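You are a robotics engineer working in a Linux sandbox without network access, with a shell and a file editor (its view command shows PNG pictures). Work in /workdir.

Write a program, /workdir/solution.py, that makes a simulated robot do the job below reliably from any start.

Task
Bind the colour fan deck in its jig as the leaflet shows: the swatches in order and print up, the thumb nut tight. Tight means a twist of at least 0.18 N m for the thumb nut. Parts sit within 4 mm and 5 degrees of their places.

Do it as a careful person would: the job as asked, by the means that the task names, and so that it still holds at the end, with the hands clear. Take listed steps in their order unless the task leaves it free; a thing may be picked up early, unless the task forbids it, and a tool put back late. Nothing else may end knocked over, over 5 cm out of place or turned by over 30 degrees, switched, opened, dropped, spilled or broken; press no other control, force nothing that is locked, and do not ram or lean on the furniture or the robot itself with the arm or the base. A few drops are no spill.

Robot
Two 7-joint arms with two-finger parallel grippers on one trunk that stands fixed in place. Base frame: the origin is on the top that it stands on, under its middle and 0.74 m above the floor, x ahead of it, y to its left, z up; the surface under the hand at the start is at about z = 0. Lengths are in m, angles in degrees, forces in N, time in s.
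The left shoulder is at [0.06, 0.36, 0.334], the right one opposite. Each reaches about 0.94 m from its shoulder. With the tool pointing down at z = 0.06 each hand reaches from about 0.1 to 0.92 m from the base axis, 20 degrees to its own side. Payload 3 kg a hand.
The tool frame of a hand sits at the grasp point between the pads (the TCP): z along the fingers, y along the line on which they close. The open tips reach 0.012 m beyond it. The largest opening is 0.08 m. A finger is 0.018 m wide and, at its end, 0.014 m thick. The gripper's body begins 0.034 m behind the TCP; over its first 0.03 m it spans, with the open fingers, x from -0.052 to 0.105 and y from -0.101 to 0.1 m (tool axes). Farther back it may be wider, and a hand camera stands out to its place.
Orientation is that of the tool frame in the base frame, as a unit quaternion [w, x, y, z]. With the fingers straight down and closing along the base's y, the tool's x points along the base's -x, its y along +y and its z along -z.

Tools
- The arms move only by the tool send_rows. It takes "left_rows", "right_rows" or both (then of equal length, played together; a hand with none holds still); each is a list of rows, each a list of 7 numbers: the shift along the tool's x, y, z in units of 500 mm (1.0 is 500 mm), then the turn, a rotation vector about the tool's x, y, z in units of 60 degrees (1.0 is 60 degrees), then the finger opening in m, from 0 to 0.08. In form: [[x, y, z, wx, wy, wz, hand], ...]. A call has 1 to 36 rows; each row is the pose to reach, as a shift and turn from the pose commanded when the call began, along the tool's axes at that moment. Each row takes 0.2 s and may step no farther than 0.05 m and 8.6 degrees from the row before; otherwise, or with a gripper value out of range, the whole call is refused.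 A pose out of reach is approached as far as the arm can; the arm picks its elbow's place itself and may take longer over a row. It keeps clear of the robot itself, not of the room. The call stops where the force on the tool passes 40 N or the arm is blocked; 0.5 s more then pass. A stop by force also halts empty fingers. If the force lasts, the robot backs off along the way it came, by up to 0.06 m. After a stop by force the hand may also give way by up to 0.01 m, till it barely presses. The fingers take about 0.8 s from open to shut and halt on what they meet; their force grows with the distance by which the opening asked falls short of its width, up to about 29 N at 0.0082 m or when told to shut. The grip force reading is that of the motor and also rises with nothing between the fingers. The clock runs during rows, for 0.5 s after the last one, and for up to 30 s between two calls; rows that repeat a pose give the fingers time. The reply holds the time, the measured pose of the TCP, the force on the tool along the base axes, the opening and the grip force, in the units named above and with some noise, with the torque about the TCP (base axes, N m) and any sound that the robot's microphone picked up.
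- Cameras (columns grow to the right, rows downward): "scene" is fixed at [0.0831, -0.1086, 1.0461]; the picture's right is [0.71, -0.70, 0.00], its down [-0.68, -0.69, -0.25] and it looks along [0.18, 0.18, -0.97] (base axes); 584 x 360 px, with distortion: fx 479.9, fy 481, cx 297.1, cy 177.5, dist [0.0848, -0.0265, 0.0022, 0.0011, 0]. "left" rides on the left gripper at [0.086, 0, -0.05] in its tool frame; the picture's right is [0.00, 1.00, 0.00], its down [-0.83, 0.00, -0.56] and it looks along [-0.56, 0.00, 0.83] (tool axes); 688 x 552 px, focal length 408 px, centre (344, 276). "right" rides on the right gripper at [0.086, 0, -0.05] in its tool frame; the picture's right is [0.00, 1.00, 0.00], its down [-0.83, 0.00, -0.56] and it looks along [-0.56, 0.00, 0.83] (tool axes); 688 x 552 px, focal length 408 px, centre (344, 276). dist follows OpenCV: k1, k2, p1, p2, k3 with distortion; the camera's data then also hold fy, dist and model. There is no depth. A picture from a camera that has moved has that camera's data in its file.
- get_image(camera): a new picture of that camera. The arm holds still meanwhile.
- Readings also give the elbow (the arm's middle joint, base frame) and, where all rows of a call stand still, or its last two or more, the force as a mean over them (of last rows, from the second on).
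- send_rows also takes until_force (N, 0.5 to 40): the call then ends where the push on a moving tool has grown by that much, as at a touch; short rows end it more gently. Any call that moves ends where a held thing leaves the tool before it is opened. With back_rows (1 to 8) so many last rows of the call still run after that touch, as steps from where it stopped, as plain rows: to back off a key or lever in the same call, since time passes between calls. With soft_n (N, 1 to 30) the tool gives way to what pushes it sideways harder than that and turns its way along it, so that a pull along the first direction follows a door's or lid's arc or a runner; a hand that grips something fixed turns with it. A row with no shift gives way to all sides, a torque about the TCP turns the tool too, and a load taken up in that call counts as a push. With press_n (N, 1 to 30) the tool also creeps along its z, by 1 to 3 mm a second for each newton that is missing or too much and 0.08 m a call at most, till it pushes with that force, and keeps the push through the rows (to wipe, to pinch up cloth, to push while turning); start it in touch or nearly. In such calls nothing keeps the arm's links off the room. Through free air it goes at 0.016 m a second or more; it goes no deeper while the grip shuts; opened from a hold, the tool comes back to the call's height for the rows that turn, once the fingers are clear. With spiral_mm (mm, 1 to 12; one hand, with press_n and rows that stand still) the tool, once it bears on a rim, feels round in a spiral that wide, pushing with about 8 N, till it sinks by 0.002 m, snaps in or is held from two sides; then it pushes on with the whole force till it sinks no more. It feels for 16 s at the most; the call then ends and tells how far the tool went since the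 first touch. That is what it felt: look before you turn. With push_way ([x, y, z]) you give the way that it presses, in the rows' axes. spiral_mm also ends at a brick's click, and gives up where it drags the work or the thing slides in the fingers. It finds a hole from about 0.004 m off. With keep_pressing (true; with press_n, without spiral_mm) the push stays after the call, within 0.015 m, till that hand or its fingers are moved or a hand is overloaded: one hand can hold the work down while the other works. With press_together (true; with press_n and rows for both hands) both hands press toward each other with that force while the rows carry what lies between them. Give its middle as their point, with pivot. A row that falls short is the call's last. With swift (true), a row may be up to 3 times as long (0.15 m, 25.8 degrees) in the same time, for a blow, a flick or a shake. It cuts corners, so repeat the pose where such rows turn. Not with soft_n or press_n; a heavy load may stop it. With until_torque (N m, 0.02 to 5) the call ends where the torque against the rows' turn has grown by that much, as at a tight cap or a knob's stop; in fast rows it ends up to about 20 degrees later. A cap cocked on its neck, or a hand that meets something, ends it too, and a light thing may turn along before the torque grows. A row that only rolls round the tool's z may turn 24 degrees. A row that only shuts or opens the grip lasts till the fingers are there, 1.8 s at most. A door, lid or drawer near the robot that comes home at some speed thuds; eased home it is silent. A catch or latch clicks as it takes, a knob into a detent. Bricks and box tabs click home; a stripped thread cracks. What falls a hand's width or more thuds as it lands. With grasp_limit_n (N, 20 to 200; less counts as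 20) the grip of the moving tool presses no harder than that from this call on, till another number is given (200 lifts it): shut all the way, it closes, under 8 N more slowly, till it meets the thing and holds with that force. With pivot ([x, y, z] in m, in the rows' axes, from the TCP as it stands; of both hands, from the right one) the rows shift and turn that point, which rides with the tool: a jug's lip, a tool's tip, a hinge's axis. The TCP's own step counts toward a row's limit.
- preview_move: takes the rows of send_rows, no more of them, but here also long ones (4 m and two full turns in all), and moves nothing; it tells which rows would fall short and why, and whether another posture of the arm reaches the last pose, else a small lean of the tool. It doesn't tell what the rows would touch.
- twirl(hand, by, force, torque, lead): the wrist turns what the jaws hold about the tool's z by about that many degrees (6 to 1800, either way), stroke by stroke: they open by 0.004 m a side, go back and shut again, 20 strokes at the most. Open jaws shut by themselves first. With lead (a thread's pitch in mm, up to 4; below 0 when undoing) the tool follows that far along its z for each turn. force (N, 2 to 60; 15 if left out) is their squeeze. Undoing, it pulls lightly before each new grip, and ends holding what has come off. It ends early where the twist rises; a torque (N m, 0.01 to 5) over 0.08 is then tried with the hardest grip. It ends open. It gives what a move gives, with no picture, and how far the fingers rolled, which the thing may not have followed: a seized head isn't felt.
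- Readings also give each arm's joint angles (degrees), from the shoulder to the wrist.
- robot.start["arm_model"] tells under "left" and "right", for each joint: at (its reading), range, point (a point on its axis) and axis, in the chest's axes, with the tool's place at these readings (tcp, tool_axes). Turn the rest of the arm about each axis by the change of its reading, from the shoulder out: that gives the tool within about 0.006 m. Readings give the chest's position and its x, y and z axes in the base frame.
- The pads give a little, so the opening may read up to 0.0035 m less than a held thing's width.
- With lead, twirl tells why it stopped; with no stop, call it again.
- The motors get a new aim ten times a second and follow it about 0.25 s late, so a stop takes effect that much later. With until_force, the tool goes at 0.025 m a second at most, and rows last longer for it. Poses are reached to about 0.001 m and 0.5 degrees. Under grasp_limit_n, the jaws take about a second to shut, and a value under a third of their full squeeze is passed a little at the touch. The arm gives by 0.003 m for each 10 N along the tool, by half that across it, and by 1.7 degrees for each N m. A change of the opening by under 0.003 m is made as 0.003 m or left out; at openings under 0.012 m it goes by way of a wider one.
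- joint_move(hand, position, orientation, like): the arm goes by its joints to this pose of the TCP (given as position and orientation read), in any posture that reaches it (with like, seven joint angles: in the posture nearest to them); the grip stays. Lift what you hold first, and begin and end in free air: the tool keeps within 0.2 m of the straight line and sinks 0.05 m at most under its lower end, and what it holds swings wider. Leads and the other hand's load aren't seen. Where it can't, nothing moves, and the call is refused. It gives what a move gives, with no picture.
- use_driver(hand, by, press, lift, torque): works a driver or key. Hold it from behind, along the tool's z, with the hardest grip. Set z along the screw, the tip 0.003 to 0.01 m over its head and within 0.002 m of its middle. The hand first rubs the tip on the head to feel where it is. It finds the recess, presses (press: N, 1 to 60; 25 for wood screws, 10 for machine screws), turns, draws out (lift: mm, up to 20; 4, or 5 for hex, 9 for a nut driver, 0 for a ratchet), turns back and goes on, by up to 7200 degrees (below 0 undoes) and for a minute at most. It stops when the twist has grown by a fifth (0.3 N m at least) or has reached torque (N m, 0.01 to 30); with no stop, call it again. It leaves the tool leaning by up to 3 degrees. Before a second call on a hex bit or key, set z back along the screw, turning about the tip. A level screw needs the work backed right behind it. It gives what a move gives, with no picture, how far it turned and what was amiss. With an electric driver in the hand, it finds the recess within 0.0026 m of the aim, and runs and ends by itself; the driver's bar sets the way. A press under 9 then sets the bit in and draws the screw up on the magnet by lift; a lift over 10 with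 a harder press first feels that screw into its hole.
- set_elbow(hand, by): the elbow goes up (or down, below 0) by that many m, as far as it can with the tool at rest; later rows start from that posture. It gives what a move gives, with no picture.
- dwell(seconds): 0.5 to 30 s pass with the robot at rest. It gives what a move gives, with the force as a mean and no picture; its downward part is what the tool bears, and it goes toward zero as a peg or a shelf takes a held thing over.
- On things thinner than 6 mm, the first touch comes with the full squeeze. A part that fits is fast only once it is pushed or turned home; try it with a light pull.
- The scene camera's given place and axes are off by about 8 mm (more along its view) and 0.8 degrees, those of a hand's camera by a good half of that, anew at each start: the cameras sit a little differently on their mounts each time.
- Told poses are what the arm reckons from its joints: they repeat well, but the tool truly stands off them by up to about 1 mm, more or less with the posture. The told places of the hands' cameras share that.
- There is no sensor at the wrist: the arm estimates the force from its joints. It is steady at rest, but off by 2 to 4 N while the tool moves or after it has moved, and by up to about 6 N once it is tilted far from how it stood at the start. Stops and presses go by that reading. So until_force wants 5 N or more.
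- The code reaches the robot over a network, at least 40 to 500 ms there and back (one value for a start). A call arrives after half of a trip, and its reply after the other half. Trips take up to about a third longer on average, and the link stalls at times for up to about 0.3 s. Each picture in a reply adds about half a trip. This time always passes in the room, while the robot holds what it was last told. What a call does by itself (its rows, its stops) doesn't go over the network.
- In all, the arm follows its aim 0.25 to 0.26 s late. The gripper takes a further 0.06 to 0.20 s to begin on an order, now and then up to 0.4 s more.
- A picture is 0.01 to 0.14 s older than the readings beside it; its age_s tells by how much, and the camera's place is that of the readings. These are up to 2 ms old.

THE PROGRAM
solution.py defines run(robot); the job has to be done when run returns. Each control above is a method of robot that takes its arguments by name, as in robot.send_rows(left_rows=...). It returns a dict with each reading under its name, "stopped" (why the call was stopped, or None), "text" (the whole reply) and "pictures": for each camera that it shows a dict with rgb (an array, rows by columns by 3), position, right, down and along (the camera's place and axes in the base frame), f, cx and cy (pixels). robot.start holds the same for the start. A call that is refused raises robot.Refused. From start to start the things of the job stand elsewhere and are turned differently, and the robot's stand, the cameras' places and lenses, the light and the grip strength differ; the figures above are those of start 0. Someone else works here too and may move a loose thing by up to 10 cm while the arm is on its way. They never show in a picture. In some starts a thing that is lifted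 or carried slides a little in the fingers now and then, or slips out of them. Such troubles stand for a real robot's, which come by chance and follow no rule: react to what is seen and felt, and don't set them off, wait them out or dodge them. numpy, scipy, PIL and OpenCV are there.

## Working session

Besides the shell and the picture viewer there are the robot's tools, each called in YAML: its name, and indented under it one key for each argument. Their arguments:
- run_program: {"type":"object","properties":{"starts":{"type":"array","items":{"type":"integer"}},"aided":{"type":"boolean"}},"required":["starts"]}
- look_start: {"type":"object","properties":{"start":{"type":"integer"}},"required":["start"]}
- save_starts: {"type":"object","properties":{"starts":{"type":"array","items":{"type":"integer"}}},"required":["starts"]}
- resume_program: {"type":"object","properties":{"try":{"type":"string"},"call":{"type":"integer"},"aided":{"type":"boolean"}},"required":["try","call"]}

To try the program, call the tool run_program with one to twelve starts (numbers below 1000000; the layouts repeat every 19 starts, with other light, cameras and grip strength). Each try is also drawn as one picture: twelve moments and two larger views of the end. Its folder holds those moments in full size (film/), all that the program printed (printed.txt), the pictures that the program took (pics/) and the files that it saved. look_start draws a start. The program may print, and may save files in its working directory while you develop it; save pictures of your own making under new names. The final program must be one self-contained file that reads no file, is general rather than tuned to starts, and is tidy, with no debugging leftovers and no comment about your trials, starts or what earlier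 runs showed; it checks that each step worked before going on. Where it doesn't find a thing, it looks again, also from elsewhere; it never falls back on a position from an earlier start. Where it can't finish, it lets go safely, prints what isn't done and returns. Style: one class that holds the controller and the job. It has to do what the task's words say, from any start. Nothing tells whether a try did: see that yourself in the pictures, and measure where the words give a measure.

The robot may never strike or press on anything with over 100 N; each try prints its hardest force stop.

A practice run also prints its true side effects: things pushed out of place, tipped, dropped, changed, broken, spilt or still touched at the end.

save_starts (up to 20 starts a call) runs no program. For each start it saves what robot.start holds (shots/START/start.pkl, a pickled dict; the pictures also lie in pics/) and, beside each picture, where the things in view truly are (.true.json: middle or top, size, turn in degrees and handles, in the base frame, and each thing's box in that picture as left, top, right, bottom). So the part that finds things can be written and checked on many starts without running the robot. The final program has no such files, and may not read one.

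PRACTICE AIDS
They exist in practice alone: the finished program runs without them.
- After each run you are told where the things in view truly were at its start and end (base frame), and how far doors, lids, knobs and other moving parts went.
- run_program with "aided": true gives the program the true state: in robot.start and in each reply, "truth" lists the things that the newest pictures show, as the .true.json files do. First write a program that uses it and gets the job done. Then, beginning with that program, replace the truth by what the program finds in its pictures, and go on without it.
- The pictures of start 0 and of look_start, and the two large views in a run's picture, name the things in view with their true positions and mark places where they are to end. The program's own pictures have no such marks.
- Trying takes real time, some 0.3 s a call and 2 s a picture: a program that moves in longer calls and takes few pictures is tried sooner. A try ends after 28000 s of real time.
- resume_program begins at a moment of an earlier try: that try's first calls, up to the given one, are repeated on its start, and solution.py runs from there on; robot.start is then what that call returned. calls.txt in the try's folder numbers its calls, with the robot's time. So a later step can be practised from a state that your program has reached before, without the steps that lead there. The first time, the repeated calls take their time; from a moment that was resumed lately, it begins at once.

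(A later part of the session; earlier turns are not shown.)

View /tmp/a.png

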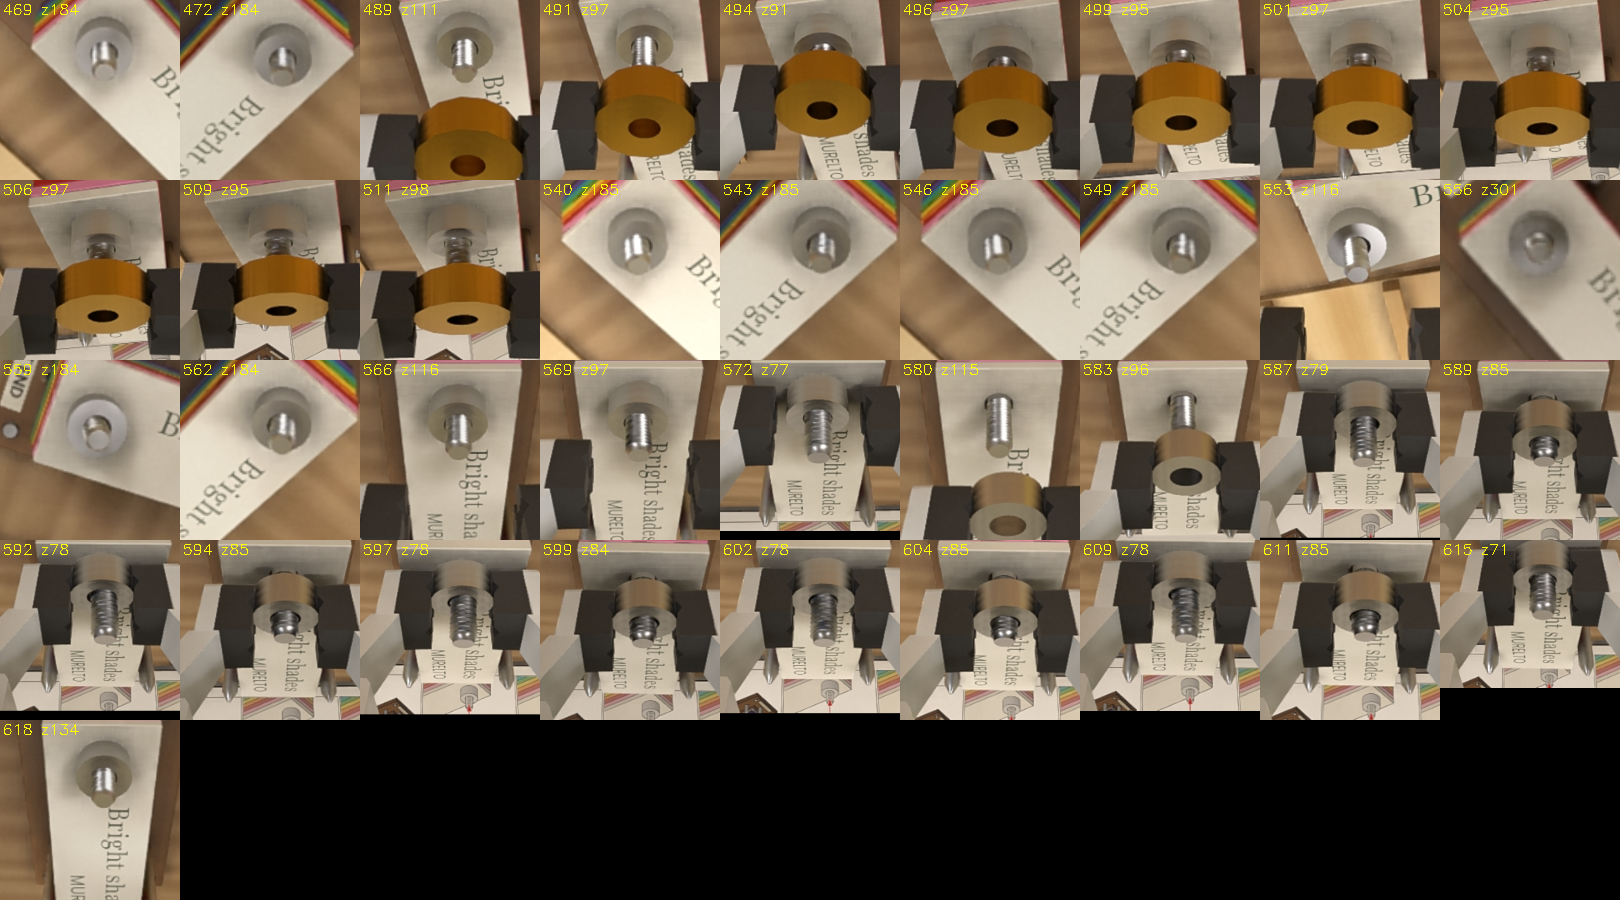

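```bash
cd /workdir; cmp solution.py dev/main.py && echo same; wc -l solution.py; ls dev
```

```text
same
1777 solution.py
base.py
build.py
ed.py
fix0r.npy
hooks.py
l.sh
log.sh
main.py
main_v1.py
main_v2.py
main_v3.py
main_v4.py
main_v5.py
main_v6.py
main_v7.py
main_v8.py
mont.py
nuts.py
offline.py
reach.pkl
replay.py
s.sh
sheet.py
show.sh
t.py
t_clut.py
t_cover.py
t_cover2.py
t_cover3.py
t_crowd.py
t_front.py
t_grasp.py
t_hand.py
t_insp.py
t_jig.py
t_print.py
t_reach.py
t_reach2.py
t_survey.py
truth.pkl
util.py
v.sh
vis.py
x_body.py
x_fault.py
x_flip.py
x_log.py
x_nut.py
x_nut2.py
x_one.py
x_r2.py
x_reach.py
x_ref.py
x_rim.py
x_spiral.py
x_sweep.py
x_torque.py
x_touch.py
x_tw.py
```

```bash
cd /workdir; sed -n 1,520p solution.py
```

```text
"""Binds the colour fan deck in its jig: back cover, swatches, front cover, collar, thumb nut.

Poses are 4 x 4 matrices. A part's frame sits on its top face at the middle of its hole (or at
the foot of its post), z up out of the print, x toward the far end. The jig's frame sits on the
table under its middle, x pointing away from the label.
"""
from contextlib import suppress
from functools import cache
from itertools import islice, pairwise, product
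from types import SimpleNamespace

import cv2
import numpy as np
from numpy.linalg import inv, norm
from scipy import ndimage
from scipy.optimize import least_squares, linprog
from scipy.spatial.transform import Rotation

HANDS = ("left", "right")

# The parts in the leaflet's order: name, shape and colour (in a light that shows the table as WOOD).
PARTS = (
    ("back cover", "cover", (72, 69, 67)),
    ("purple swatch", "strip", (110, 72, 128)),
    ("blue swatch", "strip", (76, 92, 167)),
    ("teal swatch", "strip", (53, 130, 125)),
    ("green swatch", "strip", (106, 168, 80)),
    ("yellow swatch", "strip", (228, 188, 54)),
    ("orange swatch", "strip", (207, 109, 49)),
    ("red swatch", "strip", (207, 74, 67)),
    ("pink swatch", "strip", (209, 130, 148)),
    ("front cover", "strip", (244, 230, 214)),
    ("spacer collar", "collar", (140, 135, 128)),
    ("thumb nut", "nut", (150, 105, 30)),
)
WOOD = np.array([160.0, 125.0, 90.0])
JIG_COLOUR = (100, 72, 52)

# Sizes in m.
NEAR_END, FAR_END, HALF_WIDTH = -0.015, 0.110, 0.020
MIDDLE = (NEAR_END + FAR_END) / 2
PLATE = (NEAR_END, FAR_END, -HALF_WIDTH, HALF_WIDTH)
POST_LENGTH, POST_WIDTH = 0.057, 0.008
THICKNESS = {"cover": 0.004, "strip": 0.004, "collar": 0.009, "nut": 0.013}
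BALANCE = {"cover": 0.025, "strip": MIDDLE, "collar": 0.0, "nut": 0.0}
RINGS = {"collar": (0.0045, 0.0095), "nut": (0.0042, 0.0131)}
PRINT_BOX = (0.072, 0.103, -0.014, 0.014)
POST_CORNERS = tuple(product((-0.0045, 0.0045), (-0.0045, 0.0045), (0, POST_LENGTH)))
JIG_BOX = (-0.084, 0.084, -0.039, 0.039)
JIG_BED = (-0.0625, 0.0625, -0.014, 0.014)
JIG_LABEL = (-0.0835, -0.0745, -0.0222, 0.0222)
JIG_SCREWS = tuple(product((-0.076, 0.076), (-0.031, 0.031)))
JIG_PINS = ((-0.048, 0.025, 0.028), (-0.048, -0.025, 0.028), (-0.0675, 0, 0.028),
            (0.0675, 0, 0.028), (0.045, 0.0255, 0.067), (0.045, -0.0255, 0.067))
JIG_BASE_TOP, JIG_BED_TOP, SCREW_TOP, SCREW_RADIUS = 0.008, 0.018, 0.009, 0.0032
POST_TOP = JIG_BED_TOP + THICKNESS["cover"] + POST_LENGTH
BOARD_BOX = (-0.135, 0.135, -0.112, 0.112)
BOARD_RIBS = tuple((x - 0.005, x + 0.005, *BOARD_BOX[2:]) for x in (-0.118, -0.042, 0.042, 0.118))
BOARD_SLOTS = tuple(product((-0.08, 0.08), (-0.075, 0, 0.075), [0]))
BOARD_TOP, RIB_TOP, SWATCH_TOP = 0.005, 0.014, 0.018
FINGERTIP = 0.012
ARM_FOOT = ((0.122, 0.09), (0.11, 0.16), (0.063, 0.334))

WORKSPACE = (-0.02, 0.69, -0.66, 0.90)
CELL, GRAIN = 0.005, 0.00125
NEAREST_LEAFLET, LEAFLET_SLOPE, LEAFLET_TOP = 0.455, 0.58, 0.27
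POT_TOP, ARCH_TOP = 0.053, 0.089
BLOCKED, REGRASP = 4.0, 6.0
CARRY_HEIGHT, PARKED_ABOVE = 0.112, 0.6
SWING_ROOM = 0.045
THREAD_PITCH, THREAD_LEAD_IN = 1.25, 0.0045
PROOF_TWIST, SNUG_TWIST, LAST_TWIST = 0.25, 0.3, 0.38
READY, PARKED = (25.0, -20, 0, 130, 0, 70, 0), (-20.0, -25, 0, 70, 0, 110, 0)

# Offsets (mm) at which a part is offered to the post in turn; the camera is least sure along its own side.
PROBES = ((0, 0), (1.4, 0), (-1.4, 0), (0, 0), (2.8, 0), (-2.8, 0),
          *product((0.7, -0.7, 2.1, -2.1), (1.2, -1.2)), (4, 0), (-4, 0), (0, 2.4), (0, -2.4))

# How far a pose may be from its guess: mm along and degrees about its own axes.
FLAT = (30, 30, 0.1, 0.1, 0.1, 20)
UNTILTED = (30, 30, 10, 0.02, 0.02, 20)
LOOSE = (30, 30, 10, 8, 8, 20)
FIXED = (3, 3, 0.05, 0.02, 0.02, 0.5)
ON_POST = (1, 1, 3, 0.3, 0.3, 0.01)
ON_STACK = (1.5, 1.5, 0.3, 0.5, 0.3, 3)


class Setback(Exception):
    """A step did not work; the part has to be found and taken again."""


class OutOfReach(Setback):
    """An arm does not get to a pose; nothing has been disturbed."""


def frame(at=(0, 0, 0), yaw=0.0, pitch=0.0, roll=0.0):
    pose = np.eye(4)
    pose[:3, :3] = Rotation.from_euler("ZYX", [yaw, pitch, roll], degrees=True).as_matrix()
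    pose[:3, 3] = at
    return pose


def downward(at, yaw=0.0, lean=0.0):
    """A tool pose with the fingers down and the camera on the -x side; lean < 0 raises the camera."""
    return frame(at, yaw, 180 - lean)


def nudge(change):
    """The small motion given as mm along and degrees about three axes."""
    pose = np.eye(4)
    pose[:3, :3] = cv2.Rodrigues(np.radians(change[3:]))[0]
    pose[:3, 3] = np.divide(change[:3], 1000)
    return pose


def overturned(pose):
    """A plate's pose with its faces swapped."""
    return pose @ frame((0, 0, -THICKNESS["strip"]), roll=180)


def raised(pose, by):
    return frame((0, 0, by)) @ pose


def carry(pose, points):
    return np.asarray(points) @ pose[:3, :3].T + pose[:3, 3]


def yaw_of(pose):
    return np.degrees(np.arctan2(pose[1, 0], pose[0, 0]))


def tilt_of(pose):
    return np.degrees(np.arccos(np.clip(pose[2, 2], -1, 1)))


def gap(first, second):
    """Distance (m) and angle (degrees) between two poses."""
    step = inv(first) @ second
    return norm(step[:3, 3]), np.degrees(Rotation.from_matrix(step[:3, :3]).magnitude())


def alike(pose, others):
    """How much each of the other tool poses resembles this one: 0, 1 (but for the roll) or 3."""
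    steps = inv(pose) @ others
    return ((norm(steps[:, :3, 3], axis=1) < 0.012) & (steps[:, 2, 2] > 0.98)) * (1 + 2 * (steps[:, 0, 0] > 0.95))


def patch(box, z, rows, columns):
    """A grid of points on a level rectangle."""
    return np.array(list(product(np.linspace(*box[:2], rows), np.linspace(*box[2:], columns), [z])))


def spokes(count):
    angle = np.arange(count) * 2 * np.pi / count
    return np.c_[np.cos(angle), np.sin(angle), np.zeros(count)]


def within(x, y, box, margin=0.0):
    return (x > box[0] - margin) & (x < box[1] + margin) & (y > box[2] - margin) & (y < box[3] + margin)


def best_of(scored):
    return max(scored, key=lambda item: item[1])


def hue_gap(rgb, colour):
    """How far colours are apart, whatever their brightness."""
    rgb, colour = np.asarray(rgb, np.float32) + 1, np.asarray(colour, np.float32) + 1
    return norm(rgb / rgb.sum(-1, keepdims=True) - colour / colour.sum(), axis=-1)


class FanDeckBinder:
    """Controls the two arms and does the job."""

    def __init__(self, robot):
        self.robot = robot
        self.reading = robot.start
        self.arm = {hand: {key: np.array(value) for key, value in robot.start["arm_model"][hand].items()}
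                    for hand in HANDS}
        self.aim = {hand: self.tool(hand) for hand in HANDS}
        self.opening = dict.fromkeys(HANDS, 0.08)
        self.held = dict.fromkeys(HANDS)
        self.mount = {hand: inv(self.tool(hand)) @ self.told_camera(robot.start["pictures"][hand])
                      for hand in HANDS}
        self.mount_error = {hand: np.eye(4) for hand in HANDS}
        self.gain = dict.fromkeys(HANDS)
        self.parts = [SimpleNamespace(name=name, shape=shape, colour=colour, pose=None, in_hand=None, grasp=None,
                                      taken_from=None, tried=[], misses=0, lettering=0.06, done=False)
                      for name, shape, colour in PARTS]
        self.jig = SimpleNamespace(name="jig", shape="jig", colour=JIG_COLOUR, pose=None, done=True)
        self.jig_seen_by = {}
        self.post = np.array([-MIDDLE, 0.0])
        self.boards = []
        self.barred = {hand: [] for hand in HANDS}
        self.cramped = dict.fromkeys(HANDS, 0)
        self.clutter = None
        self.frontier = np.full(round((WORKSPACE[3] - WORKSPACE[2]) / CELL), NEAREST_LEAFLET)
        self.random = np.random.default_rng(0)

    # ------------------------------------------------------------------ kinematics

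    def chain(self, hand, angles):
        """Joint points, joint axes and tool poses for rows of joint angles."""
        arm = self.arm[hand]
        turn = np.tile(np.eye(3), (len(angles), 1, 1))
        shift = np.tile(self.reading["chest position"], (len(angles), 1))
        points, axes = [], []
        for axis, point, angle in zip(arm["axis"], arm["point"], np.radians(angles - arm["at"]).T):
            cross = np.cross(np.eye(3), axis / norm(axis))
            points.append(turn @ point + shift)
            axes.append(turn @ axis)
            angle = angle[:, None, None]
            turn = turn @ (np.eye(3) + np.sin(angle) * cross + (1 - np.cos(angle)) * (cross @ cross))
            shift = points[-1] - turn @ point
        tools = np.tile(np.eye(4), (len(angles), 1, 1))
        tools[:, :3, :3] = turn @ Rotation.from_matrix(arm["tool_axes"].T).as_matrix()
        tools[:, :3, 3] = turn @ arm["tcp"] + shift
        return np.stack(points, 1), np.stack(axes, 1), tools

    def solve(self, hand, goals, angles, rounds):
        """Joint angles that reach the goals from the given ones, and whether each does."""
        low, high = self.arm[hand]["range"].T + [[1], [-1]]
        for _ in range(rounds):
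            points, axes, tools = self.chain(hand, angles)
            twist = Rotation.from_matrix(goals[:, :3, :3] @ tools[:, :3, :3].mT).as_rotvec()
            miss = np.c_[goals[:, :3, 3] - tools[:, :3, 3], 0.25 * twist]
            jacobian = np.concatenate([np.cross(axes, tools[:, None, :3, 3] - points), 0.25 * axes], 2)
            ease = np.clip(np.minimum(angles - low, high - angles) / 12, 0.05, 1)[..., None]
            step = ease * jacobian @ np.linalg.solve(
                jacobian.mT @ (ease * jacobian) + 1e-4 * np.eye(6), miss[..., None])
            step = np.degrees(step[..., 0])
            angles = np.clip(angles + step / np.maximum(1, abs(step).max(1, keepdims=True) / 25), low, high)
        return angles, norm(miss, axis=1) < 5e-4

    def balls(self, hand, angles):
        """The arm as balls: middles and radii; 0-1 are the shoulder, 9 and on the wrist and hand."""
        points, axes, tools = self.chain(hand, angles)
        shoulder, upper, elbow, wrist = (points[:, i] for i in (0, 2, 3, 4))
        forearm = wrist + axes[:, 4] * ((elbow - wrist) * axes[:, 4]).sum(1, keepdims=True)
        balls = [(shoulder + side * axes[:, 1], 0.075) for side in (-0.065, 0.065)]
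        balls += [(shoulder + part * (upper - shoulder), 0.06) for part in (0.4, 0.7)]
        balls += [(elbow + side * axes[:, 3], 0.065) for side in (-0.05, 0.05)]
        balls += [(forearm + part * (wrist - forearm), 0.06) for part in (0.25, 0.5, 0.75)]
        balls += [(wrist + side * axes[:, 5], 0.045) for side in (-0.06, 0.02)]
        on_tool = [((0, 0, z), 0.046) for z in (-0.13, -0.18, -0.23)]
        on_tool += [((0, y, -0.065), 0.03) for y in (-0.075, 0.075)]
        on_tool += [((0, 0, -0.08), 0.053), ((0.092, 0, -0.058), 0.02), ((0, 0, 0), FINGERTIP)]
        part = self.held[hand]
        if part is not None:
            on_tool += [(corner, 0.001) for corner in carry(part.in_hand, self.corners(part))]
        balls += [(tools[:, :3, :3] @ np.array(at) + tools[:, :3, 3], radius) for at, radius in on_tool]
        return np.stack([ball[0] for ball in balls], 1), np.array([ball[1] for ball in balls])

    def clearances(self, hand, angles, other_angles=None):
        """For each posture, the room to the robot itself, above the work and before the leaflets."""
        middles, radii = self.balls(hand, angles)
        x, y, z = np.moveaxis(middles, 2, 0)

        def column(at_x, at_y, radius, top):
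            return np.hypot(np.maximum(np.hypot(x - at_x, y - at_y) - radius, 0), np.maximum(z - top, 0)) - radii

        room = [column(0.02 - 0.24 * z, 0, 0.035, np.inf), column(-0.01, 0, 0.06, 0.125)]
        for arm, size in product(self.arm.values(), ARM_FOOT):
            room.append(column(*arm["point"][0, :2], *size)[:, 7:])
        others = [(middles[:, :3], radii[:3], 9)]
        if other_angles is not None:
            others.append((*self.balls(self.other(hand), other_angles[None]), 0))
        for centres, sizes, first in others:
            apart = norm(middles[:, first:, None] - centres[:, None], axis=3)
            room.append((apart - sizes).min(2) - radii[first:])
        aside = np.arange(-6, 7) * 0.015
        front = (self.free_up_to(y[..., None] + aside) + (LEAFLET_SLOPE * z - x)[..., None]) * 0.86
        front = np.hypot(np.maximum(front, 0), aside).min(2) + np.minimum(front[..., 6], 0)
        ahead = np.minimum(front, WORKSPACE[1] - x) - radii
        return np.c_[np.concatenate(room, 1).min(1), (z - radii).min(1) - 0.092, ahead.min(1)]

    def free_up_to(self, y):
        """The x at which the leaflets, which lean away from the robot, stand on the table."""
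        return self.frontier[np.clip(np.int32((y - WORKSPACE[2]) / CELL), 0, len(self.frontier) - 1)]

    def postures(self, hand, lows, highs):
        """For pairs of a low and a high tool pose: the best posture at the high one, and its cost."""
        inward = 1 if hand == "right" else -1
        away = np.array(lows)[:, :2, 3] - self.arm[hand]["point"][0, :2]
        seeds = np.array([(-0.6 * swing, 10 - 0.4 * abs(swing), swing, 125, wrist, 45, roll)
                          for swing, wrist in ((0, 0), (60, 40), (-60, -40), (100, 100), (-100, -100))
                          for roll in (-150, -45, 60)])
        angles = np.tile(seeds, (len(lows), 1))
        angles[:, 0] += np.repeat(inward * np.degrees(np.arctan2(away[:, 1], away[:, 0])), len(seeds))
        low, high = self.arm[hand]["range"].T
        cost = np.zeros(len(angles))
        for goals, rounds, nearest in ((lows, 30, -0.025), (highs, 10, 0.0)):
            before = angles
            angles, reached = self.solve(hand, np.repeat(goals, len(seeds), 0), angles, rounds)
            spare = np.minimum(np.minimum(angles - low, high - angles).min(1), angles[:, 3] - 30)
            room, _, ahead = self.clearances(hand, angles).T
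            cost = np.maximum(cost, np.where(reached & (room > -0.015) & (ahead > nearest), 0, np.inf)
                              + np.maximum(0.015 - ahead, 0) / 0.015
                              + (np.maximum(16 - spare, 0) / 8) ** 2
                              + (np.maximum(0.025 - room, 0) / 0.015) ** 2
                              + (abs(angles[:, 2]) + abs(angles[:, 4])) / 120)
        cost += np.maximum(abs(angles - before).max(1) - 35, 0) / 10
        best = cost.reshape(len(lows), -1).argmin(1) + np.arange(len(lows)) * len(seeds)
        return angles[best], cost[best] + sum(2 * alike(pose, lows) for pose in self.barred[hand])

    # ---------------------------------------------------------------------- motion

    @staticmethod
    def other(hand):
        return HANDS[1 - HANDS.index(hand)]

    def tool(self, hand):
        pose = frame(self.reading[hand + "_position"])
        pose[:3, :3] = Rotation.from_quat(self.reading[hand + "_orientation"], scalar_first=True).as_matrix()
        return pose

    def joints(self, hand):
        return np.array(self.reading[hand + "_joint angles"])

    def holds(self, hand, grasp):
        return abs(self.reading[hand + "_opening"] - grasp.width) < min(0.004, 0.8 * grasp.width)

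    def check_hold(self, hand):
        part = self.held[hand]
        if part is None:
            return
        part.pose = self.tool(hand) @ part.in_hand
        if not self.holds(hand, part.grasp):
            self.held[hand] = None
            raise Setback(f"the {part.name} is not between the fingers")

    def row(self, hand, pose):
        step = inv(self.aim[hand]) @ pose
        turn = Rotation.from_matrix(step[:3, :3]).as_rotvec(degrees=True)
        return np.r_[step[:3, 3] / 0.5, turn / 60]

    def in_reach(self, hand, *poses):
        rows = [[*self.row(hand, pose).tolist(), self.opening[hand]] for pose in poses]
        return "fall short" not in self.robot.preview_move(**{hand + "_rows": rows})["text"]

    def move(self, hand, goal, stride=0.03, rest=1, **options):
        """Moves the tool in a straight line. Returns False where something stopped it."""
        start, whole = self.aim[hand], self.row(hand, goal)
        length, angle = gap(start, goal)
        count = int(np.clip(np.ceil(max(length / stride, angle / 8)), 1, 36 - rest))
        shares = np.minimum(np.arange(1, count + rest + 1) / count, 1)
        rows = [[*(whole * share).tolist(), self.opening[hand]] for share in shares]
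        self.reading = self.robot.send_rows(**{hand + "_rows": rows}, **options)
        self.aim[hand] = goal
        if self.reading["stopped"] and length > 1e-4:
            share = (self.tool(hand) - start)[:3, 3] @ (goal - start)[:3, 3] / length ** 2
            self.aim[hand] = start @ nudge(whole * share * np.repeat([500, 60], 3))
        off, turned = gap(self.aim[hand], self.tool(hand))
        if off > 0.004 or turned > 2:
            self.aim[hand] = self.tool(hand)
        self.check_hold(hand)
        return not self.reading["stopped"] and off <= 0.004

    def settle(self, hand, goal):
        """Moves the tool and takes out what it is left short."""
        self.move(hand, goal, 0.015, rest=2)
        for _ in range(3):
            miss = (goal - self.tool(hand))[:3, 3]
            if norm(miss) < 0.0011:
                break
            self.aim[hand] = frame(-0.5 * miss) @ self.aim[hand]
            self.move(hand, goal, rest=2)

    def set_fingers(self, hand, opening):
        self.opening[hand] = float(opening)
        self.move(hand, self.aim[hand], rest=3)

    def let_go(self, hand):
        self.held[hand] = None
        self.set_fingers(hand, min(self.reading[hand + "_opening"] + 0.013, 0.08))

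    def rise(self, hand):
        """Lifts the hand and what it holds straight up until they are above the work."""
        lack = -self.clearances(hand, self.joints(hand)[None])[0, 1]
        if lack > 0:
            self.move(hand, raised(self.aim[hand], lack + 0.01), 0.02)

    def draw_back(self, hand):
        """Takes a hand straight up and away from the wall, so that the arm has room to swing."""
        for shift in ((-0.003, 0, 0.03), (min(NEAREST_LEAFLET - self.aim[hand][0, 3], 0), 0, 0.01)):
            self.move(hand, frame(shift) @ self.aim[hand], 0.015)

    def find_way(self, hand, goal):
        """Postures that lead to the goal clear of the robot, the work, the leaflets and the wall."""
        start, beside = self.joints(hand), self.joints(self.other(hand))
        needed = np.minimum(self.clearances(hand, np.array([start, goal]), beside).min(0), (SWING_ROOM, 0.004, 0.035))
        shares = np.linspace(0, 1, 16)[:, None]
        low, high = self.arm[hand]["range"].T
        best = (np.inf, None)
        for spread, count in ((0, 1), (8, 80), (20, 200), (45, 500)):
            vias = start + (goal - start) * self.random.uniform(0.25, 0.75, (count, 1, 1))
            vias = np.clip(vias + self.random.normal(0, spread, (count, 1, 7)), low + 1, high - 1)
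            ways = np.concatenate([start + (vias - start) * shares, vias + (goal - vias) * shares], 1)
            room = self.clearances(hand, ways.reshape(-1, 7), beside).reshape(count, -1, 3)
            lack = np.maximum(needed - 0.004 - room.min(1), 0).max(1)
            pick = np.argmin(1e6 * lack + norm(np.diff(ways, axis=1), axis=2).sum(1))
            if lack[pick] < best[0]:
                best = (lack[pick], [vias[pick, 0], goal] if spread else [goal])
            if best[0] == 0:
                break
        if best[0] > 0.008:
            raise OutOfReach(f"there is no clear way for the {hand} arm")
        return best[1]

    def swing(self, hand, goal):
        """Turns the joints evenly to a posture, in pieces that are nearly straight."""
        start = self.joints(hand)
        way = self.chain(hand, np.linspace(start, goal, 9))[2][:, :3, 3]
        bulge = norm(way - np.linspace(way[0], way[-1], 9), axis=1).max()
        pieces = 1 + int(max(abs(goal - start)[:6].max() / 70, np.sqrt(bulge / 0.1)))
        for piece in pairwise(np.linspace(start, goal, pieces + 1)):
            self.turn_joints(hand, *piece)

    def turn_joints(self, hand, start, goal):
        """Makes one piece of a swing; where the robot finds no way for it, in two halves."""
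        before, pose = self.tool(hand), self.chain(hand, goal[None])[2][0]
        quaternion = Rotation.from_matrix(pose[:3, :3]).as_quat(scalar_first=True)
        try:
            self.reading = self.robot.joint_move(hand=hand, position=pose[:3, 3].tolist(),
                                                 orientation=quaternion.tolist(), like=goal.tolist())
        except self.robot.Refused:
            if abs(goal - start).max() < 25:
                raise
            for half in pairwise(np.linspace(start, goal, 3)):
                self.turn_joints(hand, *half)
            return
        arrived = not self.reading["stopped"] and gap(pose, self.tool(hand))[0] < 0.006
        self.aim[hand] = pose if arrived else self.tool(hand)
        self.check_hold(hand)
        if self.reading["stopped"]:
            back = (before - self.aim[hand])[:3, 3]
            self.move(hand, frame(back * 0.04 / max(norm(back), 0.04)) @ self.aim[hand], 0.005)
            raise Setback(f"the {hand} arm was stopped on its way")

    def roomy(self, hand, angles, wanted):
        """The nearest posture toward the table's middle that leaves the wanted room for a swing."""
        pose = self.chain(hand, angles[None])[2][0]
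        if pose[2, 3] > PARKED_ABOVE:
            return angles
        goals = np.array([frame(share * (0.4 - pose[0, 3], -pose[1, 3], 0)) @ pose
                          for share in np.linspace(0, 0.6, 9)[:, None]])
        options, reached = self.solve(hand, goals, np.tile(angles, (len(goals), 1)), 15)
        room, _, ahead = self.clearances(hand, options, self.joints(self.other(hand))).T
        return options[np.argmax(np.minimum(room, wanted) + (reached & (ahead >= min(ahead[0], 0))))]

    def glide(self, hand, angles):
        """Moves the tool straight to where a posture has it."""
        pose = self.chain(hand, angles[None])[2][0]
        if gap(pose, self.tool(hand))[0] > 0.008 and not self.move(hand, pose, 0.02):
            raise OutOfReach(f"the {hand} arm stops short")

    def travel(self, hand, goal):
        """Takes the arm through free air to a posture, if need be by way of its ready one."""
        if abs(goal - self.joints(hand)).max() < 1:
            return
        self.rise(hand)
        for room, yielding, stops in ((SWING_ROOM, [hand], [goal]), (2 * SWING_ROOM, HANDS, [goal]),
                                      (1.5 * SWING_ROOM, [], [np.array(READY), goal])):
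            for arm in yielding:
                with suppress(OutOfReach):
                    self.glide(arm, self.roomy(arm, self.joints(arm), room))
            with suppress(self.robot.Refused, OutOfReach):
                for stop in stops:
                    for corner in self.find_way(hand, self.roomy(hand, stop, room)):
                        self.swing(hand, corner)
                break
        else:
            raise OutOfReach(f"the {hand} arm finds no way")
        self.glide(hand, goal)

    def park(self, hand, beside=None):
        """Raises an arm out of the way, turned aside where the other arm's posture needs that."""
        now = self.joints(hand)
        options = np.array([(turn, *PARKED[1:]) for turn in (PARKED[0], 0, -45, 20, -70, 40)])
        if abs(now - PARKED)[1:].max() < 15:
            options = np.r_[[now], options]
        room = self.clearances(hand, options, beside)[:, 0]
        self.travel(hand, options[np.argmax(room > min(room.max() - 0.004, SWING_ROOM))])

    def go_above(self, hand, lows, highs, penalties=0.0):
        """Goes to the easiest of the high poses from which its low one is in reach; returns which."""
        angles, cost = self.postures(hand, lows, highs)
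        cost = cost + penalties + abs(angles - self.joints(hand)).max(1) / 300
        for pick in np.argsort(cost)[:min(4, np.isfinite(cost).sum())]:
            with suppress(OutOfReach):
                self.park(self.other(hand), angles[pick])
                self.travel(hand, angles[pick])
                if lows is highs or self.in_reach(hand, highs[pick], lows[pick]):
                    return pick
            self.barred[hand].append(lows[pick])
        raise OutOfReach(f"the {hand} arm does not reach")

    # ---------------------------------------------------------------------- cameras

    @staticmethod
    def told_camera(picture):
        pose = frame(picture["position"])
        pose[:3, :3] = Rotation.from_matrix(np.c_[picture["right"], picture["down"], picture["along"]]).as_matrix()
        return pose

    def camera(self, view):
        return view.told @ self.mount_error[view.hand]

    def project(self, view, points, camera=None):
        local = carry(inv(self.camera(view) if camera is None else camera), points)
        return local[..., :2] / np.maximum(local[..., 2:], 0.005) * view.focal + view.centre

    @staticmethod
    def sample(image, pixels):
        values = cv2.remap(image, np.float32(pixels).reshape(len(pixels), -1, 2), None, cv2.INTER_LINEAR)
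        return values.reshape(pixels.shape[:-1] + image.shape[2:])

    def blot(self, mask, view, points, border=7):
        """Clears the mask where the body with these corners is seen."""
```

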